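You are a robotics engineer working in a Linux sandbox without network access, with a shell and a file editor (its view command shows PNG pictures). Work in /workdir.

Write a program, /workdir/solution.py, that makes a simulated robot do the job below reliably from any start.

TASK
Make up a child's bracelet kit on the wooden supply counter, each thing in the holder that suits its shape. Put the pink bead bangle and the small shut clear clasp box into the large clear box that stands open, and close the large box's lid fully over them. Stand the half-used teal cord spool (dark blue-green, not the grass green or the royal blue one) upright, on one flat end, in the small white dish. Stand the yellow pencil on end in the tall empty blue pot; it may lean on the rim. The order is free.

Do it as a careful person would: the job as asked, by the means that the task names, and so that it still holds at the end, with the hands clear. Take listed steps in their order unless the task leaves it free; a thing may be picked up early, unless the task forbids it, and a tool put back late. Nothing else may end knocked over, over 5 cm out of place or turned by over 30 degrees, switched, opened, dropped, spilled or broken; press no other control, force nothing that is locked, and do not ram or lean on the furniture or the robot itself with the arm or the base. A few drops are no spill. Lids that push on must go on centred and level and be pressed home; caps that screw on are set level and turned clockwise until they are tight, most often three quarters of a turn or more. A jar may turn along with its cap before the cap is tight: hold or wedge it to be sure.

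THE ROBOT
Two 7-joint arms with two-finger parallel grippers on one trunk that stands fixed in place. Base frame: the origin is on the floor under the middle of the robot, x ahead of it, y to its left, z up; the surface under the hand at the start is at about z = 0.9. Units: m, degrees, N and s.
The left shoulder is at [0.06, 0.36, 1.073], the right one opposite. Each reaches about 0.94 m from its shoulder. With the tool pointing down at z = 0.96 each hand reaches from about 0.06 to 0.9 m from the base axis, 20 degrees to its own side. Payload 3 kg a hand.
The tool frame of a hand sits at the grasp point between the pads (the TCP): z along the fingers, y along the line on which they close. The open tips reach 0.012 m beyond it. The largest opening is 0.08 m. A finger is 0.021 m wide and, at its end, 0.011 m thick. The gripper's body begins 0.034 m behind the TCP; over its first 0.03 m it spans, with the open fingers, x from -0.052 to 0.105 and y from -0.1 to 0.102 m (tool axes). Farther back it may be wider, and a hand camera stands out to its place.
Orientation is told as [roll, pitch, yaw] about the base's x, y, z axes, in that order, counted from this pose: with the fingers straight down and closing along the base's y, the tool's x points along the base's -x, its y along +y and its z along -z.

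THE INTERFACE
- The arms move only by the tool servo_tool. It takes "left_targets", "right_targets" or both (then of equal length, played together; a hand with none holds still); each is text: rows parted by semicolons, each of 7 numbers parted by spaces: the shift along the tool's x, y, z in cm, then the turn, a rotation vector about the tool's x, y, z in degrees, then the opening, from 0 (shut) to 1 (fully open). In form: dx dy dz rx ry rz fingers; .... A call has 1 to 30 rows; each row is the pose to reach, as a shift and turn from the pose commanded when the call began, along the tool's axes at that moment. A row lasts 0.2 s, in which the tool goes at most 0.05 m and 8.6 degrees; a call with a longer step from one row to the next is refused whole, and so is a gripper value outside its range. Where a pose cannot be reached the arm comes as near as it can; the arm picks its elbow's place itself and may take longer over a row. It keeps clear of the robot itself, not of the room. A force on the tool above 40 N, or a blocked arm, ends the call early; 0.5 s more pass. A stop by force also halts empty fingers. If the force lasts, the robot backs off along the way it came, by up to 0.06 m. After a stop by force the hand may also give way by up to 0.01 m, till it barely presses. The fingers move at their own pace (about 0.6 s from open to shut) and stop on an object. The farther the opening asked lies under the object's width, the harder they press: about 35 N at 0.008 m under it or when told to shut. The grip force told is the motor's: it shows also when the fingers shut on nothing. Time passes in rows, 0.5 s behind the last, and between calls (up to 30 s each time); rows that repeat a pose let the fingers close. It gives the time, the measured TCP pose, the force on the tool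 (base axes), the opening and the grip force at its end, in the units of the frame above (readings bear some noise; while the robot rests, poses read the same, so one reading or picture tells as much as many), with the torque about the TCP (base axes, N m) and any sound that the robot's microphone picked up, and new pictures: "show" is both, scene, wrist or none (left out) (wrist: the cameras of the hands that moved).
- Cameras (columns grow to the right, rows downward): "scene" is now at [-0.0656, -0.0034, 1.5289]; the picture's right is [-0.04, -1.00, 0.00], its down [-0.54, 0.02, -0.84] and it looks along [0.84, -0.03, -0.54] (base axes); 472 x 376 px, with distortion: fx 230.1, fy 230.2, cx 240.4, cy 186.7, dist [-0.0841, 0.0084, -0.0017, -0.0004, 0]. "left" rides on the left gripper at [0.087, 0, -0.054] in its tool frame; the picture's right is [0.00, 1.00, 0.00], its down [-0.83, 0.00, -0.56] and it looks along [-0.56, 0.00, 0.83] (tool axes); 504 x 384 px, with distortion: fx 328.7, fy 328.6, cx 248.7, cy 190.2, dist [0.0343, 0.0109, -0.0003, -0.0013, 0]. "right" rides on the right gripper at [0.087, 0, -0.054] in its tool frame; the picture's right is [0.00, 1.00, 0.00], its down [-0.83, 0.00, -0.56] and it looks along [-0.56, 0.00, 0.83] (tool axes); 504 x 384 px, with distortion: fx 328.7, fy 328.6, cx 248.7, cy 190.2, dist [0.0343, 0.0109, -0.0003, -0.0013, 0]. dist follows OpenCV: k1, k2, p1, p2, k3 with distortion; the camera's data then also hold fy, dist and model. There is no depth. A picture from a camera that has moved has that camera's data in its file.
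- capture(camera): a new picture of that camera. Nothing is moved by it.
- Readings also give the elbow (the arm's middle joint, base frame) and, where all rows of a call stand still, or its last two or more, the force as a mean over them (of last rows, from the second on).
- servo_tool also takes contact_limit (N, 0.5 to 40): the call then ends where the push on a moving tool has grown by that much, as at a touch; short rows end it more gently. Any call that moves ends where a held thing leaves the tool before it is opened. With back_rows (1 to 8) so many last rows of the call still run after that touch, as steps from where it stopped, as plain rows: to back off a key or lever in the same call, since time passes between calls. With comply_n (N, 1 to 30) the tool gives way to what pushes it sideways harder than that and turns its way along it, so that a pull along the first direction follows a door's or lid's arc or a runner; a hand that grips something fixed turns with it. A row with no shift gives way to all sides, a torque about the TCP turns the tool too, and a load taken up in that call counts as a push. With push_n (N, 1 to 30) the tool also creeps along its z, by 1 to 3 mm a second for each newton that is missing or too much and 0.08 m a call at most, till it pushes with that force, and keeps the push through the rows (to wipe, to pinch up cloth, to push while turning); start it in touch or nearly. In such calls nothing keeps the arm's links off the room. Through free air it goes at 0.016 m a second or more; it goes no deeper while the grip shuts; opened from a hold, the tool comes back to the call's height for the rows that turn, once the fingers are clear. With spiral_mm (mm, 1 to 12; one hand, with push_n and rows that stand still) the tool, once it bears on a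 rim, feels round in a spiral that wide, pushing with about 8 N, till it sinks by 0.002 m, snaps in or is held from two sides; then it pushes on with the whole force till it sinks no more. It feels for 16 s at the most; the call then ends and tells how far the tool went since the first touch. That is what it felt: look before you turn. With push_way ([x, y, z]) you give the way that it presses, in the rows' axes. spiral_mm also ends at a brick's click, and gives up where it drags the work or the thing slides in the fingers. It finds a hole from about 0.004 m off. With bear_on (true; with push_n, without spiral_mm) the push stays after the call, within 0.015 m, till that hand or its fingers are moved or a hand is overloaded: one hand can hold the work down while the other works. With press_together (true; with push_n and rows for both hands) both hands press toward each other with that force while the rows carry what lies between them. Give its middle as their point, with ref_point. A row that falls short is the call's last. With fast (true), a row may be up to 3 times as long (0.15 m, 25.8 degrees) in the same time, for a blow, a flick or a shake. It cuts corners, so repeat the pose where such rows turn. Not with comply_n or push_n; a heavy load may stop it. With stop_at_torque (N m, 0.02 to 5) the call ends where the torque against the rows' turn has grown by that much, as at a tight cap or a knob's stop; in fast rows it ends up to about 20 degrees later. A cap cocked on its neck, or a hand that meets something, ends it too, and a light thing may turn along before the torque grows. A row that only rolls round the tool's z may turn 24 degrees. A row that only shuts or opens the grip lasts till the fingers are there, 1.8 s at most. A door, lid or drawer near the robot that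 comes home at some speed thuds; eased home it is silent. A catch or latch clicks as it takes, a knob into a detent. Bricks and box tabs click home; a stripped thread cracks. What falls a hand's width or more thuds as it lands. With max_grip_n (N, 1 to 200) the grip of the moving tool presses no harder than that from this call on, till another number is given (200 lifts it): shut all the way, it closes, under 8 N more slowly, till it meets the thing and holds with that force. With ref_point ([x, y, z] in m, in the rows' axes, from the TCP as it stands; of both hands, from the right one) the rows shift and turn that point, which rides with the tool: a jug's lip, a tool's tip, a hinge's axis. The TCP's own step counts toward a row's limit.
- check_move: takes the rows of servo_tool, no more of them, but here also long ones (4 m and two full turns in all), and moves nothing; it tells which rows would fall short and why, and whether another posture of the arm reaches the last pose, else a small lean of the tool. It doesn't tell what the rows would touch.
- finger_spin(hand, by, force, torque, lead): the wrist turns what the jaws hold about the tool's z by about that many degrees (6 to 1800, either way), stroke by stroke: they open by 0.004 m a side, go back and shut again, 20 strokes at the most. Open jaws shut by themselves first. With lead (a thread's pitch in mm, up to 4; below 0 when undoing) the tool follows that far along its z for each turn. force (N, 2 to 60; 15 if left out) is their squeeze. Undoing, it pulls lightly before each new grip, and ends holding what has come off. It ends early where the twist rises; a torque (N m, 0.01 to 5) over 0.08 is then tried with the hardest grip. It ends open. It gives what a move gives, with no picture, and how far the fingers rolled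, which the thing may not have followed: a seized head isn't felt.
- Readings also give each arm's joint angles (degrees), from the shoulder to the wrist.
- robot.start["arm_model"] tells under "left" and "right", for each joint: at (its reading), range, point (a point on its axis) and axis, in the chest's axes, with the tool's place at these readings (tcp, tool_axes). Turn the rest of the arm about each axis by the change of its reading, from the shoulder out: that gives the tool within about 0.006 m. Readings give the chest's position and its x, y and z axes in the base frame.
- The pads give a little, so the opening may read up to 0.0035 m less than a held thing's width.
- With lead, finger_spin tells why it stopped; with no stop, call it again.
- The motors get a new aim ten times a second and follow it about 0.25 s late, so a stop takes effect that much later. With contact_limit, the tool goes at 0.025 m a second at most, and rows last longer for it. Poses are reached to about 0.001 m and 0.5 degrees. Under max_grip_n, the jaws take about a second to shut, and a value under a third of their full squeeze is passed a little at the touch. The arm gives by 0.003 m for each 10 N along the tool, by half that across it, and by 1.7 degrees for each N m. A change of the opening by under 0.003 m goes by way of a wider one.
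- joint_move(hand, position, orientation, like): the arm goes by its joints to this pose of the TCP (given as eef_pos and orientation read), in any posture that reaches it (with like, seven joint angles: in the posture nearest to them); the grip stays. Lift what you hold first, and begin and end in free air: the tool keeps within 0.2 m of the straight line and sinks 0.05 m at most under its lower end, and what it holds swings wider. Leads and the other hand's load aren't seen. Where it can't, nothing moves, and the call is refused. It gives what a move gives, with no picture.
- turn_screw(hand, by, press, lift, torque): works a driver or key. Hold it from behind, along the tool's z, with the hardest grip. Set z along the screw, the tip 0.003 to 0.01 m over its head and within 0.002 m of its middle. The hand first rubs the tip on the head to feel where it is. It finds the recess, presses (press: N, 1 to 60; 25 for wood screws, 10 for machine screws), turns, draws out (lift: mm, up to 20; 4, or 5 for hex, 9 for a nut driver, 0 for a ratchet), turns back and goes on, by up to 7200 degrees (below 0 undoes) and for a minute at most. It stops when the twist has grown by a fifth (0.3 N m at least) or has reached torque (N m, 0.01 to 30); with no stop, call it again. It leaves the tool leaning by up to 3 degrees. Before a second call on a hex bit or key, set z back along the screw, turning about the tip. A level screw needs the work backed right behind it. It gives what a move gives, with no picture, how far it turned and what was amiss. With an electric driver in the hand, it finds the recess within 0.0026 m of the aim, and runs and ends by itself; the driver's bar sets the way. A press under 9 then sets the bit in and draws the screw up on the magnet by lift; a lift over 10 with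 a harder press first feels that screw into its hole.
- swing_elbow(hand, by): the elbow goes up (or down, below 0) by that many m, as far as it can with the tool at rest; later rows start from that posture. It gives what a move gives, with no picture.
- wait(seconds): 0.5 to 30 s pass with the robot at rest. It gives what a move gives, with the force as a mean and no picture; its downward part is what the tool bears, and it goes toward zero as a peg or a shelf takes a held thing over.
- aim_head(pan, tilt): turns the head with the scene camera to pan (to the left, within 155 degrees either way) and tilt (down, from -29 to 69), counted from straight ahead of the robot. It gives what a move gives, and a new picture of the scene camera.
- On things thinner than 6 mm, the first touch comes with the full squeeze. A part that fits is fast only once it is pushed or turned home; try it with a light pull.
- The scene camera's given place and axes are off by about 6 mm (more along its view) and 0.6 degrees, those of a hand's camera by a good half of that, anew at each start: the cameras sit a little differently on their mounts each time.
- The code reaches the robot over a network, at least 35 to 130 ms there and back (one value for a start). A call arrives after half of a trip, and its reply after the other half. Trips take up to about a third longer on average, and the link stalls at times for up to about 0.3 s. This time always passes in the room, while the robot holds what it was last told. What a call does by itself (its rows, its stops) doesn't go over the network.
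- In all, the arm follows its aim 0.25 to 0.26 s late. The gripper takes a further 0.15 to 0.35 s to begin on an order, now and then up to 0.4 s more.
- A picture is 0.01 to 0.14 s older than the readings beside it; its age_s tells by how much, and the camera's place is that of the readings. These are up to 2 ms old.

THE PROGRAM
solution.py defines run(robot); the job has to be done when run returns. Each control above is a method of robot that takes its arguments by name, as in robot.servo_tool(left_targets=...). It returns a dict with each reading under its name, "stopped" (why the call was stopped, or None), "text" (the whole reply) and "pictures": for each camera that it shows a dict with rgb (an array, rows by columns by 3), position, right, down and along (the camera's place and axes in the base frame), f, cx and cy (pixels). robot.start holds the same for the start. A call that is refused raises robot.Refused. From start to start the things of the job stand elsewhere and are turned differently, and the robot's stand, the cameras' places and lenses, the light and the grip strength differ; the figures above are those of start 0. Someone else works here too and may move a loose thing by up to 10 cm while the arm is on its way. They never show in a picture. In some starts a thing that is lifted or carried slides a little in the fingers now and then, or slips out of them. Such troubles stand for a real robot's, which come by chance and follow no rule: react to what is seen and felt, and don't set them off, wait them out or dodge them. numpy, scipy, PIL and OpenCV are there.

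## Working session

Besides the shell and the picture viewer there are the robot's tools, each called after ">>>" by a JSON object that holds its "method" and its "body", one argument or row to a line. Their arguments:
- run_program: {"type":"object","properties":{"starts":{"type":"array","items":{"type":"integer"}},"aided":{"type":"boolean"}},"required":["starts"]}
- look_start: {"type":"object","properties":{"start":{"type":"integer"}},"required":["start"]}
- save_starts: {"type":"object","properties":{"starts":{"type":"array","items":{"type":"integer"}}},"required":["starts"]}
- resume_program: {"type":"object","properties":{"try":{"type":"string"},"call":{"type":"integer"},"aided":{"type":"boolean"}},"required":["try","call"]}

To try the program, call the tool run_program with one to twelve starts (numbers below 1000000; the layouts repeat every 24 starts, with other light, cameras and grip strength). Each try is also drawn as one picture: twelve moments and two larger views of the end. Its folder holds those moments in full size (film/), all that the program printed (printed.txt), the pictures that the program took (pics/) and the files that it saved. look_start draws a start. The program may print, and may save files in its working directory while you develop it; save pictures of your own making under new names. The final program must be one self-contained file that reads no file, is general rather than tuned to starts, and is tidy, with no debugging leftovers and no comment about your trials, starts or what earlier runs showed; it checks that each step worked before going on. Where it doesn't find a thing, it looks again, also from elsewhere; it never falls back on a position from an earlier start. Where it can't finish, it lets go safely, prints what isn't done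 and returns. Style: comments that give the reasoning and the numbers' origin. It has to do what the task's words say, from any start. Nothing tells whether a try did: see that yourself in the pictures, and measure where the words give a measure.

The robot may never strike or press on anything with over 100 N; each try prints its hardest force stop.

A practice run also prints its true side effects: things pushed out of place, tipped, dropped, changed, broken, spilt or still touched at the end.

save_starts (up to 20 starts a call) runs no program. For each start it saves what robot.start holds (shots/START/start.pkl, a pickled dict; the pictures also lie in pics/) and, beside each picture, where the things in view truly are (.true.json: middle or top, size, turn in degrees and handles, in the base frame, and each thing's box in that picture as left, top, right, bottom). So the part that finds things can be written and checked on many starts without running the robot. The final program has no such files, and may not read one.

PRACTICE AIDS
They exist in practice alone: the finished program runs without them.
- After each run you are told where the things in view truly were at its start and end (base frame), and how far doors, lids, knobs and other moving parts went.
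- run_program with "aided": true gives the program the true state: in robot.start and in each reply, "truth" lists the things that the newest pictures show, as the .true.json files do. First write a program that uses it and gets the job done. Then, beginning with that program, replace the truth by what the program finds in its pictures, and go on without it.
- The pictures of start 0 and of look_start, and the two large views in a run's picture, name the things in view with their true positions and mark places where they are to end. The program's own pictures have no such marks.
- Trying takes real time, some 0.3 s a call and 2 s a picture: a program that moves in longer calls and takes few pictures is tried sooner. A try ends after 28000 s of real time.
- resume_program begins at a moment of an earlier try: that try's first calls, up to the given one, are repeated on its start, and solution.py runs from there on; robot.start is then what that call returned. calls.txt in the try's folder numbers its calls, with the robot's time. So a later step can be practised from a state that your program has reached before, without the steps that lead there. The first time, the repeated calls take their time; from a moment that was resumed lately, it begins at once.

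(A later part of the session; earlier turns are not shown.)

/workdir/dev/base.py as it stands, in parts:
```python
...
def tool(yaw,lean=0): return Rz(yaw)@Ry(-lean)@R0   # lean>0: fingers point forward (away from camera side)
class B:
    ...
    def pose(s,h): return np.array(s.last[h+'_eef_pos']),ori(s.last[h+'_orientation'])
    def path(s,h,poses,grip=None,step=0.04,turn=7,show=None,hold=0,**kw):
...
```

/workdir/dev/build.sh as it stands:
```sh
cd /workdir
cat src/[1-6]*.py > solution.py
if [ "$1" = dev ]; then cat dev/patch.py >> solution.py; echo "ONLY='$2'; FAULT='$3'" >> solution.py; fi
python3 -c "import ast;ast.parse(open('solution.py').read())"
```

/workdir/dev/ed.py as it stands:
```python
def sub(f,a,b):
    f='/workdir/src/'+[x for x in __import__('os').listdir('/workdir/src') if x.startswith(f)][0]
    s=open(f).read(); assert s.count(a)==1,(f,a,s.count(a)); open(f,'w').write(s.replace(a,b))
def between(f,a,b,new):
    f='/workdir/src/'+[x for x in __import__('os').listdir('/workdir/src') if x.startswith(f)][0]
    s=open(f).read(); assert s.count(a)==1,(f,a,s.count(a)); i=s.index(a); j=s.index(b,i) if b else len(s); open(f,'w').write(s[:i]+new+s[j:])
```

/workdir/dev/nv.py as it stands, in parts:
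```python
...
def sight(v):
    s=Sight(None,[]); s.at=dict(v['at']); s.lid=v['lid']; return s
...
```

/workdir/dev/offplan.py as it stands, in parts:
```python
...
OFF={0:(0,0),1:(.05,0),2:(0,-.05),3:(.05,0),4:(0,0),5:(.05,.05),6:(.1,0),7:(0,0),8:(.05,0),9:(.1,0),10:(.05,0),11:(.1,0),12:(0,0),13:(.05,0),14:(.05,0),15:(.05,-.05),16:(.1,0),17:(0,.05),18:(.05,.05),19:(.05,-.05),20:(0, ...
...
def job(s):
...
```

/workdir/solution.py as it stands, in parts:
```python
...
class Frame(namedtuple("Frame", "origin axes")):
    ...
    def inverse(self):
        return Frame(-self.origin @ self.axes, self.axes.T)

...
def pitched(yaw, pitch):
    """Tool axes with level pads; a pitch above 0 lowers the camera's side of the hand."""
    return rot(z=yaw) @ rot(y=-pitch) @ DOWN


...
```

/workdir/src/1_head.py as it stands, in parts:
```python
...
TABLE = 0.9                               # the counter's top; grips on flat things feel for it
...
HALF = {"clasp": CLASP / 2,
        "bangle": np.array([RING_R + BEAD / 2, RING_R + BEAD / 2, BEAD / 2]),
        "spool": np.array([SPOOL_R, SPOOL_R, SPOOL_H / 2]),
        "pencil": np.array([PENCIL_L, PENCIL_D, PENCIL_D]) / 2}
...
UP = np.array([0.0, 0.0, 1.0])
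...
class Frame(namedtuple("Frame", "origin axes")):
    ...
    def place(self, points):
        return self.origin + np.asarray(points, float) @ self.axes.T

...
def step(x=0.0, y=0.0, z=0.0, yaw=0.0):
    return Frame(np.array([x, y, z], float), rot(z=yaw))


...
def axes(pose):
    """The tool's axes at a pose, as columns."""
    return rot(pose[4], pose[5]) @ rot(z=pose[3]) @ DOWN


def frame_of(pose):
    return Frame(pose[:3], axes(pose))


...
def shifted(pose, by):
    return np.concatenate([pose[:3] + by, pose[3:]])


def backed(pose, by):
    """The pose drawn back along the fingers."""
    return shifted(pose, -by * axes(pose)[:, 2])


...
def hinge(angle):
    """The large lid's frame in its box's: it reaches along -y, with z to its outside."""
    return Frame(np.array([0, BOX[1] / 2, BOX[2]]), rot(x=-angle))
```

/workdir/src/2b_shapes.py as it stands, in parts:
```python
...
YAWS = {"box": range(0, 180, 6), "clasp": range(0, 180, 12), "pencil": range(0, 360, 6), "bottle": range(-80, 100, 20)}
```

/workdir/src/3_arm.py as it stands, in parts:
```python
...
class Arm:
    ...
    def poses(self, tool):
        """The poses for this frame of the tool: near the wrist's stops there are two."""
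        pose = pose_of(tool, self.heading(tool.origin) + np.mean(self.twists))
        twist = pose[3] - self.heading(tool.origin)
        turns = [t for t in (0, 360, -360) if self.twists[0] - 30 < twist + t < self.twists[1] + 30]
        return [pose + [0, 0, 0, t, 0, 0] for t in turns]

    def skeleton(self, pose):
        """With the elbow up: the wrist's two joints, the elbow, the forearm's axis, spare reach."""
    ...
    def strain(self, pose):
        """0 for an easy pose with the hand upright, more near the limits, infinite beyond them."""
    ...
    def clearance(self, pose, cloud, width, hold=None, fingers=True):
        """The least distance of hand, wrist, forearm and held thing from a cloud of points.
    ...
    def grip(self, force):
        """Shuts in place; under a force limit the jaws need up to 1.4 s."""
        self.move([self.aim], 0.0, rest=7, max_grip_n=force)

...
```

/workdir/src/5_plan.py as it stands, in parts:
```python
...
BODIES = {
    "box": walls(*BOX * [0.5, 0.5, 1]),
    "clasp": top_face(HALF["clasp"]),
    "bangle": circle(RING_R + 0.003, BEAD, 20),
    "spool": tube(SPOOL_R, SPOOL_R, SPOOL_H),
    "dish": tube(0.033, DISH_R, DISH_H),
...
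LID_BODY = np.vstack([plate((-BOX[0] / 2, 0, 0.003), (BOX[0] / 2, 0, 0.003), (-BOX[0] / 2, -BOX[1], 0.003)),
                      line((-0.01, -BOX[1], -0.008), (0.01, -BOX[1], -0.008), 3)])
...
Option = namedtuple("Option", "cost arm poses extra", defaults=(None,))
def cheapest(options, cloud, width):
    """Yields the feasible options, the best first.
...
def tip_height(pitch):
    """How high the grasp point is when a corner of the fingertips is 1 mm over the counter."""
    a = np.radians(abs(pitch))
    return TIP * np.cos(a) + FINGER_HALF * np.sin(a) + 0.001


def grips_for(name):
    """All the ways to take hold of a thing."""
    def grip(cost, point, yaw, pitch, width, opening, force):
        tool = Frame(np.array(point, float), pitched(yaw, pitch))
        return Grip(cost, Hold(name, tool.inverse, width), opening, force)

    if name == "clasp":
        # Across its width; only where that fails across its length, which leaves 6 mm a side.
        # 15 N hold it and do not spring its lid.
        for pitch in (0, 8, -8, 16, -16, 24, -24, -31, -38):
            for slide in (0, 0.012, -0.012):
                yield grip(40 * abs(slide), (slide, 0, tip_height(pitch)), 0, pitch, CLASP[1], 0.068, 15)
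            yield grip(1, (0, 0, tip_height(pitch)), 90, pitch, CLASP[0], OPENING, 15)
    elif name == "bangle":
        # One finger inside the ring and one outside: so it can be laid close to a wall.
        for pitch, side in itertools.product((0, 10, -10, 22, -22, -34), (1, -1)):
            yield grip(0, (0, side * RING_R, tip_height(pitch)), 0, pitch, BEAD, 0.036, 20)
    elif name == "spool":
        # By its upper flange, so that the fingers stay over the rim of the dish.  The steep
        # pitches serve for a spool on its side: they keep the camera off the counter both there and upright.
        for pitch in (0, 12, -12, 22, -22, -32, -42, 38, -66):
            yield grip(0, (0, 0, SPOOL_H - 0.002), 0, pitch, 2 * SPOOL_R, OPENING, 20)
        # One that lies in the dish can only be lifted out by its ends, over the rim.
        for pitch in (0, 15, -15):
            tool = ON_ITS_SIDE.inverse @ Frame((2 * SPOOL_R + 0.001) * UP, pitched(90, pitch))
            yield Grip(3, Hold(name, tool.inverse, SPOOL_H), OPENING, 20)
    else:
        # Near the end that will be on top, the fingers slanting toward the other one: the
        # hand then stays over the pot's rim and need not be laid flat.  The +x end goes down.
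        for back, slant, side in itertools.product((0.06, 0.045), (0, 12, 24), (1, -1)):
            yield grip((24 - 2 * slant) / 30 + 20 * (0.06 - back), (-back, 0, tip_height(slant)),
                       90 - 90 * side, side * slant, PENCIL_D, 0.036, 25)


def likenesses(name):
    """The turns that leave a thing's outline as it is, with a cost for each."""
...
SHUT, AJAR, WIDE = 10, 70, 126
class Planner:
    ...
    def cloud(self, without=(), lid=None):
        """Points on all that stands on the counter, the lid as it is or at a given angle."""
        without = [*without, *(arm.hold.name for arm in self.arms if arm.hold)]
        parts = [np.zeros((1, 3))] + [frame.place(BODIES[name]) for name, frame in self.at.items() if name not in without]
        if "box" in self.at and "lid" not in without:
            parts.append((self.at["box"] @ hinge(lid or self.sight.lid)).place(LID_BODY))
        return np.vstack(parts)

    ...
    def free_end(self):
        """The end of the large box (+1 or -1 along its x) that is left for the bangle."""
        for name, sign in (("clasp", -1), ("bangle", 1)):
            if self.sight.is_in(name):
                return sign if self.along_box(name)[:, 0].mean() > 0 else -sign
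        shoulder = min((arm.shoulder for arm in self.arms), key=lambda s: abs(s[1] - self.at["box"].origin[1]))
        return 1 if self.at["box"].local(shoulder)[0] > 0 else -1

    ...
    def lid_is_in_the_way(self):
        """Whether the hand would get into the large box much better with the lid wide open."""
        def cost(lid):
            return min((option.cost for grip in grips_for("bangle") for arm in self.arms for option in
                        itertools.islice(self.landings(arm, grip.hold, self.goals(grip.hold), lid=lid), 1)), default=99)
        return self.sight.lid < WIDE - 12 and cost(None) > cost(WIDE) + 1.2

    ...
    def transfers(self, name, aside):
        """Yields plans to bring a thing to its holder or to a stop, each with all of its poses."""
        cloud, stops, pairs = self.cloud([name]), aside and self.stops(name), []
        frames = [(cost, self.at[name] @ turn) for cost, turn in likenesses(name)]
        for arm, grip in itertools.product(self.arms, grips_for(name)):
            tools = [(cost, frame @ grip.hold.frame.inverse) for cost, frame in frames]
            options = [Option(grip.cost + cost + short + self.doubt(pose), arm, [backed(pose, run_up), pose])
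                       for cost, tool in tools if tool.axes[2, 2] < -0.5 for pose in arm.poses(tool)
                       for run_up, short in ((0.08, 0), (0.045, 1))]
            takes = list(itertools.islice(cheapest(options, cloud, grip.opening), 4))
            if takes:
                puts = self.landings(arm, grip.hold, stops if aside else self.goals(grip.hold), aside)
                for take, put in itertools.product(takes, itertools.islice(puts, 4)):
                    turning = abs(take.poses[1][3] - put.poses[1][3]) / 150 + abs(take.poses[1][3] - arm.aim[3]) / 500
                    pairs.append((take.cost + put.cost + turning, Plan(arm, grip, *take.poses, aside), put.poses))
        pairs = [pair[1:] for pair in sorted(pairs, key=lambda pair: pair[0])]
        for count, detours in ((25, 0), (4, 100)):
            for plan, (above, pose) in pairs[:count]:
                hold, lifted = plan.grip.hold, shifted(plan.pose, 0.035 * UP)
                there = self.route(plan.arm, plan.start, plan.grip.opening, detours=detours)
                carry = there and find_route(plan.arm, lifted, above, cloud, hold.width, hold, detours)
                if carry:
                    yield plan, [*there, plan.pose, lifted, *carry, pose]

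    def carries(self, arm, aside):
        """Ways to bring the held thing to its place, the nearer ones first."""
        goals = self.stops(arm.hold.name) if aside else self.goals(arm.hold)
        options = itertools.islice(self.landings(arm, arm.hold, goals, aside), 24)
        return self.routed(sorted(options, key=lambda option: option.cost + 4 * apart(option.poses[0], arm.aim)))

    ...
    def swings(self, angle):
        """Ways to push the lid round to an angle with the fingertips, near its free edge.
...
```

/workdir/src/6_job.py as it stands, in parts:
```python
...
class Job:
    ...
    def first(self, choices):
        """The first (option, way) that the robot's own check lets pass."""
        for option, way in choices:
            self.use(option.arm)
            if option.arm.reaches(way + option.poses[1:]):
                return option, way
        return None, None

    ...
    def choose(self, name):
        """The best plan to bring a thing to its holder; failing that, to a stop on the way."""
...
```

```bash
cd /workdir && cat > /tmp/mc.py <<'E'
import sys; sys.path.insert(0,'/workdir/dev')
from offplan import *
from scipy.spatial import cKDTree
def valid(j,n,s):
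    off=np.array(OFF[s]); p=j.at[n].place(BODIES[n])
    q=p[:,:2]-off
    if q[:,0].min()<.42 or q[:,0].max()>.87 or q[:,1].max()>.37 or q[:,1].min()<-.62: return False
    o=j.planner.cloud([n]+['lid']*(n=='box')); o=o[o[:,2]<TABLE+.17]
    if n=='box': p=np.vstack([p,(j.at['box']@hinge(100)).place(LID_BODY)])
    if cKDTree(o[:,:2]).query(p[:,:2])[0].min()<.02: return False
    for h,r in (('box',.06),('pot',.06),('dish',.04),('bottle',.04),('lamp',.09)):
        if h!=n and np.hypot(*(j.at[h].origin-j.at[n].origin)[:2])<r: return False
    return True
def setup(s,n,k):
    rng=np.random.default_rng([s,k,len(n),ord(n[1])])
    j=job(s); f=j.at[n]
    for _ in range(50):
        a=rng.uniform(0,2*np.pi); d=rng.uniform(.05,.1)
        j.at[n]=step(f.origin[0]+d*np.cos(a),f.origin[1]+d*np.sin(a),TABLE,(f.yaw+rng.uniform(-25,25))*(n in YAWS))
        if valid(j,n,s): break
    else: return None
    box=j.at['box']
    if n in('spool','dish','pencil','pot'):
        j.sight.lid=0; j.at['clasp']=box@step(.045,0,.002,90); j.at['bangle']=box@step(-.033,0,.002)
    if n=='bangle':
        e=-j.planner.free_end(); j.at['clasp']=box@step(e*.045,-.01,.002,90)
    return j
def carry(j,n):
    out=''
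    if n in('clasp','bangle') and j.planner.lid_is_in_the_way():
        o,way=j.first(j.planner.swings(WIDE))
        if o: j.sight.lid=WIDE
    for k in range(3):
        p=j.choose(n)
        if not p: return out+' NOPLAN'
        a=p.arm; a.hold=p.grip.hold; a.aim=shifted(p.pose,.035*UP); a.reading=dict(a.reading); a.reading[a.side+'_grip_width']=a.hold.width
        o,way=j.first(j.planner.carries(a,p.aside))
        if not o: return out+' NOCARRY'
        out+=' %s%s%.1f/%.0f'%(a.side[0],'A'*p.aside,o.cost,np.hypot(*p.pose[4:]))
        f=frame_of(o.poses[1])@a.hold.frame
        j.at[n]=f if n=='pencil' else step(*f.place(HALF[n][2]*UP)[:2],TABLE+.002*(not p.aside),f.yaw*(n in YAWS)); a.hold=None; a.aim=a.home.copy()
        if not p.aside: return out
    return out+' NOTIN'
def one(s,n,k):
    j=setup(s,n,k)
    if not j: return
    f=j.at[n]; t=time.time()
    out=carry(j,{'dish':'spool','pot':'pencil'}.get(n,n))
    print(s,n,k,'%.3f %.3f %.0f'%(*f.origin[:2],f.yaw),out,'t=%.0f'%(time.time()-t),flush=True)
if __name__=='__main__':
    for k in eval(sys.argv[1]):
        for s in range(24):
            for n in sys.argv[2].split(','): one(s,n,k)
E
export OMP_NUM_THREADS=1; (timeout 3000 python3 /tmp/mc.py "range(0,12)" spool,dish > /tmp/mc_a.txt 2>&1 &) ; (timeout 3000 python3 /tmp/mc.py "range(0,6)" clasp,bangle,pencil,pot > /tmp/mc_b.txt 2>&1 &); sleep 560; wc -l /tmp/mc_?.txt; grep -h NO /tmp/mc_?.txt
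```

```text
 205 /tmp/mc_a.txt
  40 /tmp/mc_b.txt
 245 total
6 dish 0 0.920 0.086 0  lA2.0/0 lA2.0/0 lA2.0/0 NOTIN t=20
21 spool 1 0.887 0.101 0  NOPLAN t=2
11 dish 3 0.907 0.076 0  rA1.0/0 rA1.0/0 rA1.0/0 NOTIN t=21
9 clasp 0 0.936 -0.542 -74  NOPLAN t=7
```

```bash
sleep 575; wc -l /tmp/mc_?.txt; grep -h NO /tmp/mc_?.txt
```

```text
  428 /tmp/mc_a.txt
   81 /tmp/mc_b.txt
  509 total
6 dish 0 0.920 0.086 0  lA2.0/0 lA2.0/0 lA2.0/0 NOTIN t=20
21 spool 1 0.887 0.101 0  NOPLAN t=2
11 dish 3 0.907 0.076 0  rA1.0/0 rA1.0/0 rA1.0/0 NOTIN t=21
6 dish 4 0.925 0.101 0  lA1.9/0 lA1.9/0 lA1.9/0 NOTIN t=22
0 spool 5 0.693 0.212 0  NOPLAN t=5
16 spool 6 0.913 0.068 0  NOPLAN t=2
11 dish 7 0.909 0.090 0  rA1.0/0 rA1.0/0 rA1.0/0 NOTIN t=19
16 spool 8 0.925 0.109 0  NOPLAN t=2
9 clasp 0 0.936 -0.542 -74  NOPLAN t=7
```

```bash
sleep 575; wc -l /tmp/mc_?.txt; grep -h NO /tmp/mc_?.txt; awk '{t=$NF; sub("t=","",t); s[$2]+=t; n[$2]++} END{for(k in s) print k, n[k], s[k]/n[k]}' /tmp/mc_?.txt
```

```text
  576 /tmp/mc_a.txt
  134 /tmp/mc_b.txt
  710 total
6 dish 0 0.920 0.086 0  lA2.0/0 lA2.0/0 lA2.0/0 NOTIN t=20
21 spool 1 0.887 0.101 0  NOPLAN t=2
11 dish 3 0.907 0.076 0  rA1.0/0 rA1.0/0 rA1.0/0 NOTIN t=21
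6 dish 4 0.925 0.101 0  lA1.9/0 lA1.9/0 lA1.9/0 NOTIN t=22
0 spool 5 0.693 0.212 0  NOPLAN t=5
16 spool 6 0.913 0.068 0  NOPLAN t=2
11 dish 7 0.909 0.090 0  rA1.0/0 rA1.0/0 rA1.0/0 NOTIN t=19
16 spool 8 0.925 0.109 0  NOPLAN t=2
19 spool 11 0.885 0.084 0  NOPLAN t=2
9 clasp 0 0.936 -0.542 -74  NOPLAN t=7
pencil 33 6.33333
dish 288 2.64583
clasp 34 19.5294
pot 33 6.42424
spool 288 2.32639
bangle 34 18.6176
```

```bash
cd /workdir && pkill -f mc.py; cp -r src old/src_043 && python3 - <<'E'
import sys; sys.path.insert(0,'dev')
from ed import *
sub('5',"for pitch in (0, 12, -12, 22, -22, -32, -42, 38, -66):","for pitch in (0, 12, -12, 22, -22, 30, -32, 38, -42, -50, -58, -66):")
sub('5',"if tool.axes[2, 2] < -0.5 for pose","if tool.axes[2, 2] < -0.4 for pose")
E
cat > /tmp/m2.py <<'E'
import sys; sys.path.insert(0,'/tmp')
from mc import *
for s,n,k in [(6,'dish',0),(21,'spool',1),(11,'dish',3),(6,'dish',4),(0,'spool',5),(16,'spool',6),(11,'dish',7),(16,'spool',8),(19,'spool',11)]: one(s,n,k)
j=job(19); j.sight.lid=0; j.at['spool']=step(.881,.048,TABLE); print(carry(j,'spool'))
E
OMP_NUM_THREADS=1 python3 /tmp/m2.py
```

```text
6 dish 0 0.920 0.086 0  l3.4/58 t=2
21 spool 1 0.887 0.101 0  l1.0/58 t=2
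11 dish 3 0.907 0.076 0  l2.3/50 t=2
6 dish 4 0.925 0.101 0  l4.4/66 t=3
0 spool 5 0.693 0.212 0  l1.5/66 t=2
16 spool 6 0.913 0.068 0  l1.0/58 t=1
11 dish 7 0.909 0.090 0  l2.2/58 t=3
16 spool 8 0.925 0.109 0  NOPLAN t=3
19 spool 11 0.885 0.084 0  NOPLAN t=3
 l1.0/58
```

```bash
cd /workdir && cat > /tmp/mt.py <<'E'
import sys; sys.path.insert(0,'/tmp')
from mc import *
def takes(j,name):
    cloud=j.planner.cloud([name]); frames=[(c,j.at[name]@t) for c,t in likenesses(name)]
    for grip in grips_for(name):
      for arm in j.arms:
        tools=[(c,f@grip.hold.frame.inverse) for c,f in frames]
        options=[Option(c,arm,[backed(p,.045),p]) for c,t in tools if t.axes[2,2]<-.4 for p in arm.poses(t)]
        for o in cheapest(options,cloud,grip.opening): return o
if __name__=='__main__':
  bad=n_all=0
  for n in sys.argv[2].split(','):
    bad=n_all=0
    for k in eval(sys.argv[1]):
        for s in range(24):
            j=setup(s,n,k)
            if not j: continue
            n_all+=1
            if not takes(j,n):
                bad+=1; f=j.at[n]
                near=sorted((np.hypot(*(g.origin-f.origin)[:2]).round(3),m) for m,g in j.at.items() if m!=n)[:2]
                print((s,n,k),'%.3f %.3f %.0f'%(*f.origin[:2],f.yaw),[(float(a),b) for a,b in near],flush=True)
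    print(n,bad,n_all,flush=True)
E
export OMP_NUM_THREADS=1; (timeout 560 python3 /tmp/mt.py "range(20)" clasp,spool > /tmp/mt_a.txt 2>&1 &); timeout 560 python3 /tmp/mt.py "range(20)" bangle,pencil > /tmp/mt_b.txt 2>&1; sleep 20; cat /tmp/mt_?.txt
```

```text
(9, 'clasp', 0) 0.936 -0.542 -74 [(0.177, 'lamp'), (0.202, 'bottle')]
(9, 'clasp', 5) 0.906 -0.489 -89 [(0.149, 'bottle'), (0.237, 'lamp')]
clasp 2 480
(16, 'spool', 8) 0.925 0.109 0 [(0.104, 'jar'), (0.226, 'dish')]
(19, 'spool', 11) 0.885 0.084 0 [(0.084, 'jar'), (0.237, 'dish')]
(16, 'spool', 17) 0.906 0.123 0 [(0.088, 'jar'), (0.228, 'dish')]
spool 3 480
bangle 0 480
(13, 'pencil', 1) 0.586 0.226 -80 [(0.107, 'dish'), (0.115, 'pot')]
(11, 'pencil', 2) 0.569 0.138 73 [(0.064, 'spool'), (0.155, 'pot')]
(11, 'pencil', 3) 0.558 0.175 92 [(0.1, 'spool'), (0.144, 'pot')]
(5, 'pencil', 5) 0.669 0.180 10 [(0.074, 'dish'), (0.143, 'spool')]
(18, 'pencil', 6) 0.564 0.336 60 [(0.092, 'pot'), (0.296, 'jar')]
(11, 'pencil', 7) 0.580 0.195 67 [(0.109, 'spool'), (0.115, 'pot')]
(11, 'pencil', 9) 0.605 0.252 80 [(0.084, 'pot'), (0.161, 'spool')]
(18, 'pencil', 10) 0.558 0.335 60 [(0.098, 'pot'), (0.302, 'jar')]
(5, 'pencil', 11) 0.671 0.245 -2 [(0.087, 'pot'), (0.137, 'dish')]
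(11, 'pencil', 11) 0.565 0.134 90 [(0.064, 'spool'), (0.16, 'pot')]
(0, 'pencil', 12) 0.500 0.236 100 [(0.123, 'pot'), (0.125, 'spool')]
(11, 'pencil', 13) 0.563 0.148 91 [(0.076, 'spool'), (0.152, 'pot')]
(5, 'pencil', 15) 0.640 0.184 27 [(0.076, 'dish'), (0.152, 'pot')]
(11, 'pencil', 16) 0.560 0.145 85 [(0.075, 'spool'), (0.157, 'pot')]
(13, 'pencil', 16) 0.602 0.263 -99 [(0.097, 'pot'), (0.147, 'dish')]
(11, 'pencil', 17) 0.590 0.250 82 [(0.099, 'pot'), (0.16, 'spool')]
(14, 'pencil', 18) 0.614 0.214 -89 [(0.119, 'spool'), (0.17, 'pot')]
(11, 'pencil', 19) 0.543 0.175 94 [(0.109, 'spool'), (0.157, 'pot')]
pencil 18 477
```

```bash
cd /workdir && python3 - <<'E'
import sys; sys.path.insert(0,'dev')
from ed import *
sub('5',"for pitch in (0, 8, -8, 16, -16, 24, -24, -31, -38):","for pitch in (0, 8, -8, 16, -16, 24, -24, -31, -38, -45):")
sub('5',"""        for back, slant, side in itertools.product((0.06, 0.045), (0, 12, 24), (1, -1)):
            yield grip((24 - 2 * slant) / 30 + 20 * (0.06 - back), (-back, 0, tip_height(slant)),""","""        for back, slant, side in itertools.product((0.06, 0.045), (0, 12, 24, 34, 44), (1, -1)):
            yield grip(max(24 - slant, 2 * (slant - 24)) / 15 + 20 * (0.06 - back), (-back, 0, tip_height(slant)),""")
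E
sed -i "s/    if n=='bangle':/    if n in('pencil','pot'): j.at['spool']=j.at['dish']@step(z=.004)\n    if n=='bangle':/" /tmp/mc.py
export OMP_NUM_THREADS=1; (timeout 560 python3 /tmp/mt.py "range(20)" clasp > /tmp/mt_a.txt 2>&1 &); timeout 560 python3 /tmp/mt.py "range(30)" pencil > /tmp/mt_b.txt 2>&1; sleep 20; cat /tmp/mt_?.txt
```

```text
(9, 'clasp', 0) 0.936 -0.542 -74 [(0.177, 'lamp'), (0.202, 'bottle')]
(9, 'clasp', 5) 0.906 -0.489 -89 [(0.149, 'bottle'), (0.237, 'lamp')]
clasp 2 480
(5, 'pencil', 5) 0.669 0.180 10 [(0.074, 'dish'), (0.074, 'spool')]
(13, 'pencil', 7) 0.598 0.268 -114 [(0.101, 'pot'), (0.149, 'dish')]
(5, 'pencil', 9) 0.679 0.232 24 [(0.1, 'pot'), (0.127, 'dish')]
(5, 'pencil', 22) 0.670 0.196 24 [(0.089, 'dish'), (0.089, 'spool')]
(13, 'pencil', 26) 0.601 0.240 -93 [(0.098, 'pot'), (0.127, 'dish')]
(5, 'pencil', 27) 0.663 0.195 28 [(0.087, 'dish'), (0.087, 'spool')]
pencil 6 716
```

```bash
cd /workdir && cat > /tmp/m3.py <<'E'
import sys; sys.path.insert(0,'/tmp')
from mt import *
def why(s,name,k):
    j=setup(s,name,k); print(s,name,k,j.at[name].origin,j.at[name].yaw)
    cloud=j.planner.cloud([name]); frames=[(c,j.at[name]@t) for c,t in likenesses(name)]; res=[]
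    for grip in grips_for(name):
      for arm in j.arms:
        for c,f in frames:
            t=f@grip.hold.frame.inverse
            for p in arm.poses(t):
                ps=[backed(p,.045),p]
                st=max(arm.strain(q) for q in ps); sp=arm.skeleton(p)[4]
                cl=min(arm.clearance(q,cloud,grip.opening) for q in ps)
                who=min((min(arm.clearance(q,j.at[m].place(BODIES[m]),grip.opening) for q in ps),m) for m in j.at if m!=name)[1]
                res.append((np.isfinite(st),round(cl,4),arm.side,round(st,1),round(sp,3),who,p[3:].round(0),grip.hold.width))
    for r in sorted([r for r in res if r[0]],key=lambda r:-r[1])[:3]: print('  ok',*r[1:])
    for r in sorted([r for r in res if not r[0] and r[1]>.004],key=lambda r:-r[4])[:3]: print('  far',*r[1:])
for a in [(9,'clasp',0),(9,'clasp',5),(5,'pencil',5),(13,'pencil',7),(5,'pencil',9),(13,'pencil',26),(16,'spool',8),(19,'spool',11)]: why(*a)
E
OMP_NUM_THREADS=1 python3 /tmp/m3.py
```

```text
9 clasp 0 [ 0.94 -0.54  0.9 ] -73.93955465208552
  far 0.0069 right inf 0.013 lamp [196.  12. -43.] 0.068
  far 0.0094 right inf 0.007 lamp [196.  11. -37.] 0.068
  far 0.0118 right inf -0.004 lamp [196.   9. -30.] 0.068
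9 clasp 5 [ 0.91 -0.49  0.9 ] -89.09250105888748
  ok 0.0019 right 1.5 0.043 bottle [181.   0. -31.] 0.068
  ok 0.0 right 1.9 0.004 bottle [  1.   0. -16.] 0.068
  ok 0.0 right 1.9 0.004 bottle [181.   0. -16.] 0.068
  far 0.0149 right inf -0.047 bottle [91. -8. -0.] 0.045
  far 0.0186 right inf -0.048 bottle [91.  0.  0.] 0.045
  far 0.0235 right inf -0.05 bottle [91.  0.  0.] 0.045
5 pencil 5 [0.67 0.18 0.9 ] 9.598629294922805
  ok 0.0018 right 1.3 0.101 dish [190.   7. -43.] 0.008
  ok 0.0018 left 1.5 0.23 dish [-170.    7.  -43.] 0.008
  ok 0.0001 right 1.1 0.109 dish [190.   6. -34.] 0.008
13 pencil 7 [0.6  0.27 0.9 ] -113.85379187996949
  ok 0.0029 right 0.1 0.036 pot [66.  0.  0.] 0.008
  ok 0.0029 left 0.0 0.271 pot [66.  0.  0.] 0.008
  ok 0.0029 right 0.4 0.036 pot [246.   0.   0.] 0.008
5 pencil 9 [0.68 0.23 0.9 ] 23.789908222662334
  ok 0.0 left 0.0 0.124 jar [-156.    0.    0.] 0.008
  ok 0.0 left 0.0 0.221 spool [24.  0.  0.] 0.008
  ok 0.0 left 0.0 0.124 pot [24.  0.  0.] 0.008
13 pencil 26 [0.6  0.24 0.9 ] -93.38070195790182
  ok 0.0 right 0.0 0.044 pot [87.  0.  0.] 0.008
  ok 0.0 left 0.1 0.238 pot [87.  0.  0.] 0.008
  ok 0.0 left 0.0 0.257 pot [-93.   0.   0.] 0.008
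16 spool 8 [0.92 0.11 0.9 ] 0.0
  ok 0.0 left 2.2 0.003 jar [-195.   -8.  -31.] 0.049
  ok 0.0 left 2.0 0.011 jar [  0.   0. -38.] 0.049
  ok 0.0 left 2.0 0.012 jar [-30. -19. -33.] 0.049
  far 0.012 left inf 0.002 jar [-150.   33.  -57.] 0.049
  far 0.0092 left inf 0.0 jar [-150.   29.  -50.] 0.049
  far 0.0049 left inf -0.003 jar [-150.   25.  -43.] 0.049
19 spool 11 [0.88 0.08 0.9 ] 0.0
  ok 0.0 left 2.0 0.004 jar [ -0.   0. -22.] 0.049
  ok 0.0 left 1.8 0.006 jar [-30. -11. -19.] 0.049
  ok 0.0 left 1.7 0.008 jar [-15.  -6. -21.] 0.049
  far 0.0044 right inf -0.013 jar [240.  50. -29.] 0.049
  far 0.0044 right inf -0.013 jar [-120.   50.  -29.] 0.049
  far 0.0042 right inf -0.02 jar [240.  43. -25.] 0.049
```

```bash
cd /workdir && python3 - <<'E'
import sys; sys.path.insert(0,'dev')
from ed import *
sub('5',"-24, -31, -38, -45):","-24, -31, -38):")
E
grep -n "FAULT" dev/patch.py; tail -25 dev/patch.py
```

```text
88:FAULT=''
92:    kind=dict(k.split(':') for k in FAULT.split(',') if k).get(name)
106:    log('FAULT',name,kind); arm.set_fingers(min(arm.width+.015,.08)); arm.move([backed(arm.aim,.03)]); arm.grip(20); s.still_holds(arm)
        arm.move([shifted(arm.aim,0.045*UP)])
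        for sgn in R.permutation([1,-1]):
            p=pose_of(arm.tool@Frame(np.zeros(3),rot(x=sgn*R.uniform(55,65))),arm.aim[3])
            if arm.clearance(p,s.planner.cloud(),arm.width,arm.hold)>0.002 and arm.reaches([p]): arm.move([p]); break
    else:
        option,way=s.first(s.planner.carries(arm,False)); arm.follow(way); above,pose=option.poses
        a=R.uniform(0,6.28)
        if name=='spool': p=shifted(pose,np.array([np.cos(a),np.sin(a),0])*R.uniform(.012,.02)+0.034*UP)
        else: p=shifted(pose,-s.at['box'].axes[:,1]*R.uniform(.018,.034)+0.043*UP)
        arm.move([p],stride=.02)
    log('FAULT',name,kind); arm.set_fingers(min(arm.width+.015,.08)); arm.move([backed(arm.aim,.03)]); arm.grip(20); s.still_holds(arm)
Job.put=put
def run(robot):
    for k in list(STEPS):
        if ONLY and k not in ONLY: del STEPS[k]
    D.job=Job(Spy(robot)); t=time.process_time()
    try: D.job.work()
    except Exception: log(traceback.format_exc()); raise
    log('END cpu %.0f'%(time.process_time()-t))
_check=Job.check
def check(s,arm,aside):
    if arm.hold.name=='pencil' and EXTRA: s.sight.shoot(arm)
    return _check(s,arm,aside)
Job.check=check
EXTRA=False
```

```bash
cd /workdir && sh dev/build.sh dev spool,pencil && cat >> solution.py <<'E'
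_gf=grips_for
PICK={}
def grips_for(name):
    for g in _gf(name):
        t=g.hold.frame.inverse.axes
        lean=np.degrees(np.arccos(-t[2,2])); sign=1 if t[2,0]<0 else -1
        if name in PICK and abs(sign*lean-PICK[name])<1: g=g._replace(cost=g.cost-6)
        yield g
_run=run
def run(robot):
    k=int(abs(robot.start['left_eef_pos'][0])*1e4)
    PICK.update(spool=(-50,-58,-66,-58,-66,30)[k%6],pencil=(-34,-44)[k//6%2]); print(PICK)
    _run(robot)
E
python3 - <<'E'
import sys; sys.path.insert(0,'/workdir/dev')
from offplan import *
for p in (20,-20): print(p,pitched(0,p)[2,0])
E
```

```text
20 -0.3420201433256687
-20 0.3420201433256687
```

>>> {"method": "run_program", "body": {
  "starts": [5011,208,213,198,203,201],
  "aided": true
}}

```text
start 5011: the program ran to its end; ended at 167 s after 68 calls; force stops 0; side effects: none; picture: runs/045_start5011/film.png
truly, at the start (base frame, m): bead bangle middle [0.542, -0.468, 0.904], turned -67.0 degrees; card box middle [0.574, -0.262, 0.918], turned -109.0 degrees; clasp box middle [0.721, -0.368, 0.904], turned -178.0 degrees; card box lid middle [0.639, -0.285, 0.991], turned to 100.1 degrees (shut 0.0, open 170.0); half-used cord spool middle [0.824, 0.072, 0.923], turned -63.0 degrees; sorting dish middle [0.721, -0.088, 0.916], turned 54.0 degrees; pencil middle [0.495, 0.104, 0.904], turned -97.0 degrees; spare tool pot middle [0.605, 0.25, 0.955], turned 88.0 degrees; bead jar lid middle [0.85, 0.16, 0.994], turned -90.0 degrees; bead jar middle [0.85, 0.16, 0.949], turned -90.0 degrees; clasp box lid middle [0.721, -0.367, 0.912], turned to -0.0 degrees (shut 0.0, open 170.0); bead tub middle [0.875, 0.275, 0.92], turned -90.0 degrees
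truly, at the end (base frame, m): bead bangle middle [0.542, -0.468, 0.904], turned -67.0 degrees; card box middle [0.574, -0.262, 0.918], turned -109.0 degrees; clasp box middle [0.721, -0.368, 0.904], turned -178.0 degrees; card box lid middle [0.639, -0.285, 0.991], turned to 100.1 degrees (shut 0.0, open 170.0); half-used cord spool middle [0.72, -0.089, 0.927], turned -108.0 degrees; sorting dish middle [0.721, -0.088, 0.916], turned 54.0 degrees; pencil middle [0.559, 0.25, 0.988], turned 179.0 degrees; spare tool pot middle [0.605, 0.25, 0.955], turned 88.0 degrees
truly, parts that move: card box lid turns from 0 (shut) to 170 (open) degrees: 100.1 at the start, 100.1 to 100.1 on the way, 100.1 at the end; clasp box lid turns from 0 (shut) to 170 (open) degrees: -0 at the start, -0 to -0 on the way, -0 at the end; spray bottle trigger turns from 0 (shut) to 20 (open) degrees: -0 at the start, -0 to -0 on the way, -0 at the end; top supply unit drawer slides from 0 (shut) to 475 (open) mm: 0 at the start, 0 to 0 on the way, 0 at the end; second supply unit drawer slides from 0 (shut) to 475 (open) mm: 0 at the start, 0 to 0 on the way, 0 at the end
{'spool': 30, 'pencil': -34}
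The kit is made up.

start 208: the program ran to its end; ended at 391 s after 189 calls; force stops 0; side effects: none; picture: runs/045_start208/film.png
truly, at the start (base frame, m): bead bangle middle [0.577, -0.389, 0.904], turned 52.0 degrees; card box middle [0.587, -0.091, 0.918], turned -7.0 degrees; clasp box middle [0.796, -0.346, 0.904], turned 119.0 degrees; card box lid middle [0.595, -0.022, 0.991], turned to 100.1 degrees (shut 0.0, open 170.0); half-used cord spool middle [0.843, 0.126, 0.923], turned 4.0 degrees; sorting dish middle [0.798, -0.078, 0.916], turned -60.0 degrees; pencil middle [0.55, 0.096, 0.904], turned 111.0 degrees; spare tool pot middle [0.619, 0.292, 0.955], turned -153.0 degrees
truly, at the end (base frame, m): bead bangle middle [0.577, -0.389, 0.904], turned 52.0 degrees; card box middle [0.587, -0.091, 0.918], turned -7.0 degrees; clasp box middle [0.796, -0.346, 0.904], turned 119.0 degrees; card box lid middle [0.595, -0.022, 0.991], turned to 100.1 degrees (shut 0.0, open 170.0); half-used cord spool middle [0.803, -0.076, 0.927], turned -150.0 degrees; sorting dish middle [0.798, -0.078, 0.916], turned -60.0 degrees; pencil middle [0.581, 0.309, 0.988], turned -178.0 degrees; spare tool pot middle [0.628, 0.307, 0.955], turned -146.0 degrees
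truly, parts that move: card box lid turns from 0 (shut) to 170 (open) degrees: 100.1 at the start, 100.1 to 100.1 on the way, 100.1 at the end; clasp box lid turns from 0 (shut) to 170 (open) degrees: -0 at the start, -0 to -0 on the way, -0 at the end; spray bottle trigger turns from 0 (shut) to 20 (open) degrees: -0 at the start, -0 to -0 on the way, -0 at the end; top supply unit drawer slides from 0 (shut) to 475 (open) mm: 0 at the start, 0 to 0 on the way, 0 at the end; second supply unit drawer slides from 0 (shut) to 475 (open) mm: 0 at the start, 0 to 0 on the way, 0 at the end
{'spool': -66, 'pencil': -44}
The spool slipped out of the fingers.
The kit is made up.

start 213: the program ran to its end; ended at 171 s after 72 calls; force stops 0; side effects: none; picture: runs/045_start213/film.png
truly, at the start (base frame, m): bead bangle middle [0.514, -0.272, 0.904], turned 49.0 degrees; card box middle [0.72, -0.118, 0.918], turned 98.0 degrees; clasp box middle [0.641, -0.295, 0.904], turned -24.0 degrees; card box lid middle [0.652, -0.128, 0.991], turned to 100.1 degrees (shut 0.0, open 170.0); half-used cord spool middle [0.84, 0.025, 0.923], turned 94.0 degrees; sorting dish middle [0.733, 0.166, 0.916], turned 18.0 degrees; pencil middle [0.533, 0.049, 0.904], turned -55.0 degrees; spare tool pot middle [0.624, 0.319, 0.955], turned -16.0 degrees; spray bottle trigger middle [0.864, -0.304, 1.125], turned to -0.0 degrees (shut 0.0, open 20.0); clasp box lid middle [0.641, -0.295, 0.912], turned to -0.0 degrees (shut 0.0, open 170.0); lobster clasp middle [0.658, -0.315, 0.903], turned -17.0 degrees; lobster clasp middle [0.662, -0.304, 0.903], turned 148.0 degrees; spray bottle middle [0.87, -0.34, 1.035], turned -80.0 degrees
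truly, at the end (base frame, m): bead bangle middle [0.514, -0.272, 0.904], turned 49.0 degrees; card box middle [0.722, -0.121, 0.918], turned 99.0 degrees; clasp box middle [0.641, -0.295, 0.904], turned -24.0 degrees; card box lid middle [0.655, -0.131, 0.991], turned to 98.9 degrees (shut 0.0, open 170.0); half-used cord spool middle [0.734, 0.167, 0.927], turned 130.0 degrees; sorting dish middle [0.733, 0.166, 0.916], turned 18.0 degrees; pencil middle [0.578, 0.319, 0.988], turned 0.0 degrees; spare tool pot middle [0.624, 0.319, 0.955], turned -16.0 degrees
truly, parts that move: card box lid turns from 0 (shut) to 170 (open) degrees: 100.1 at the start, 98.9 to 100.1 on the way, 98.9 at the end; spray bottle trigger turns from 0 (shut) to 20 (open) degrees: -0 at the start, -0 to -0 on the way, -0 at the end; clasp box lid turns from 0 (shut) to 170 (open) degrees: -0 at the start, -0 to -0 on the way, -0 at the end; top supply unit drawer slides from 0 (shut) to 475 (open) mm: 0 at the start, 0 to 0 on the way, 0 at the end; second supply unit drawer slides from 0 (shut) to 475 (open) mm: 0 at the start, 0 to 0 on the way, 0 at the end
{'spool': 30, 'pencil': -34}
The kit is made up.

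start 198: the program ran to its end; ended at 179 s after 73 calls; force stops 0; side effects: none; picture: runs/045_start198/film.png
truly, at the start (base frame, m): bead bangle middle [0.712, -0.344, 0.904], turned -178.0 degrees; card box middle [0.728, -0.022, 0.918], turned -179.0 degrees; clasp box middle [0.592, -0.345, 0.904], turned -164.0 degrees; card box lid middle [0.729, -0.09, 0.991], turned to 100.1 degrees (shut 0.0, open 170.0); half-used cord spool middle [0.691, 0.172, 0.923], turned 61.0 degrees; sorting dish middle [0.862, 0.078, 0.916], turned -96.0 degrees; pencil middle [0.572, 0.141, 0.904], turned 134.0 degrees; spare tool pot middle [0.745, 0.299, 0.955], turned -168.0 degrees; bead jar lid middle [0.9, 0.21, 0.994], turned -90.0 degrees; spray bottle trigger middle [0.914, -0.304, 1.125], turned to -0.0 degrees (shut 0.0, open 20.0); bead jar middle [0.9, 0.21, 0.949], turned -90.0 degrees; clasp box lid middle [0.592, -0.344, 0.912], turned to -0.0 degrees (shut 0.0, open 170.0); lobster clasp middle [0.566, -0.341, 0.903], turned -156.0 degrees; lobster clasp middle [0.569, -0.351, 0.903], turned 7.0 degrees; lobster clasp middle [0.572, -0.362, 0.903], turned -177.0 degrees
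truly, at the end (base frame, m): bead bangle middle [0.712, -0.344, 0.904], turned -178.0 degrees; card box middle [0.728, -0.022, 0.918], turned -179.0 degrees; clasp box middle [0.592, -0.345, 0.904], turned -164.0 degrees; card box lid middle [0.729, -0.09, 0.991], turned to 100.1 degrees (shut 0.0, open 170.0); half-used cord spool middle [0.866, 0.079, 0.927], turned 31.0 degrees; sorting dish middle [0.862, 0.078, 0.916], turned -96.0 degrees; pencil middle [0.699, 0.299, 0.988], turned 178.0 degrees; spare tool pot middle [0.745, 0.299, 0.955], turned -168.0 degrees; clasp box lid middle [0.592, -0.344, 0.912], turned to -0.0 degrees (shut 0.0, open 170.0)
truly, parts that move: card box lid turns from 0 (shut) to 170 (open) degrees: 100.1 at the start, 100.1 to 100.1 on the way, 100.1 at the end; spray bottle trigger turns from 0 (shut) to 20 (open) degrees: -0 at the start, -0 to -0 on the way, -0 at the end; clasp box lid turns from 0 (shut) to 170 (open) degrees: -0 at the start, -0 to -0 on the way, -0 at the end; top supply unit drawer slides from 0 (shut) to 475 (open) mm: 0 at the start, 0 to 0 on the way, 0 at the end; second supply unit drawer slides from 0 (shut) to 475 (open) mm: 0 at the start, 0 to 0 on the way, 0 at the end
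{'spool': -58, 'pencil': -44}
The kit is made up.

start 203: the program ran to its end; ended at 169 s after 69 calls; force stops 0; side effects: none; picture: runs/045_start203/film.png
truly, at the start (base frame, m): bead bangle middle [0.677, -0.34, 0.904], turned -106.0 degrees; card box middle [0.799, -0.134, 0.918], turned -89.0 degrees; clasp box middle [0.694, -0.214, 0.904], turned -60.0 degrees; card box lid middle [0.867, -0.133, 0.991], turned to 100.1 degrees (shut 0.0, open 170.0); half-used cord spool middle [0.613, 0.091, 0.923], turned -95.0 degrees; sorting dish middle [0.856, 0.054, 0.916], turned 179.0 degrees; pencil middle [0.541, 0.228, 0.904], turned 83.0 degrees; spare tool pot middle [0.688, 0.236, 0.955], turned -9.0 degrees; clasp box lid middle [0.694, -0.214, 0.912], turned to -0.0 degrees (shut 0.0, open 170.0)
truly, at the end (base frame, m): bead bangle middle [0.677, -0.34, 0.904], turned -106.0 degrees; card box middle [0.799, -0.134, 0.918], turned -89.0 degrees; clasp box middle [0.694, -0.214, 0.904], turned -60.0 degrees; card box lid middle [0.867, -0.133, 0.991], turned to 100.1 degrees (shut 0.0, open 170.0); half-used cord spool middle [0.856, 0.056, 0.927], turned -136.0 degrees; sorting dish middle [0.856, 0.057, 0.916], turned 180.0 degrees; pencil middle [0.678, 0.225, 0.969], turned 34.0 degrees; spare tool pot middle [0.688, 0.236, 0.955], turned -9.0 degrees
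truly, parts that move: card box lid turns from 0 (shut) to 170 (open) degrees: 100.1 at the start, 100.1 to 100.1 on the way, 100.1 at the end; clasp box lid turns from 0 (shut) to 170 (open) degrees: -0 at the start, -0 to -0 on the way, -0 at the end; spray bottle trigger turns from 0 (shut) to 20 (open) degrees: -0 at the start, -0 to -0 on the way, -0 at the end; top supply unit drawer slides from 0 (shut) to 475 (open) mm: 0 at the start, 0 to 0 on the way, 0 at the end; second supply unit drawer slides from 0 (shut) to 475 (open) mm: 0 at the start, 0 to 0 on the way, 0 at the end
{'spool': 30, 'pencil': -34}
The kit is made up.

start 201: the program ran to its end; ended at 960 s after 465 calls; force stops 0; side effects: none; picture: runs/045_start201/film.png
truly, at the start (base frame, m): bead bangle middle [0.558, -0.269, 0.904], turned 37.0 degrees; card box middle [0.738, -0.321, 0.918], turned 92.0 degrees; clasp box middle [0.893, -0.575, 0.904], turned -81.0 degrees; card box lid middle [0.67, -0.324, 0.991], turned to 100.1 degrees (shut 0.0, open 170.0); half-used cord spool middle [0.717, -0.002, 0.923], turned 66.0 degrees; sorting dish middle [0.927, -0.184, 0.916], turned 178.0 degrees; pencil middle [0.569, 0.13, 0.904], turned 89.0 degrees; spare tool pot middle [0.685, 0.203, 0.955], turned -72.0 degrees; microfibre cloth middle [0.657, -0.582, 0.903]; spray bottle trigger middle [0.914, -0.304, 1.125], turned to -0.0 degrees (shut 0.0, open 20.0)
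truly, at the end (base frame, m): bead bangle middle [0.558, -0.269, 0.904], turned 37.0 degrees; card box middle [0.738, -0.321, 0.918], turned 92.0 degrees; clasp box middle [0.893, -0.575, 0.904], turned -81.0 degrees; card box lid middle [0.67, -0.324, 0.991], turned to 100.1 degrees (shut 0.0, open 170.0); half-used cord spool middle [0.738, -0.119, 0.923], turned 21.0 degrees; sorting dish middle [0.927, -0.184, 0.916], turned 178.0 degrees; pencil middle [0.671, 0.202, 0.968], turned 6.0 degrees; spare tool pot middle [0.685, 0.203, 0.955], turned -72.0 degrees
truly, parts that move: card box lid turns from 0 (shut) to 170 (open) degrees: 100.1 at the start, 100.1 to 100.1 on the way, 100.1 at the end; spray bottle trigger turns from 0 (shut) to 20 (open) degrees: -0 at the start, -0 to -0 on the way, -0 at the end; top supply unit drawer slides from 0 (shut) to 475 (open) mm: 0 at the start, 0 to 0 on the way, 0 at the end; second supply unit drawer slides from 0 (shut) to 475 (open) mm: 0 at the start, 0 to 0 on the way, 0 at the end
{'spool': -66, 'pencil': -34}
The spool slipped out of the fingers.
The spool slipped out of the fingers.
Not done: the spool does not stand in the dish.
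```

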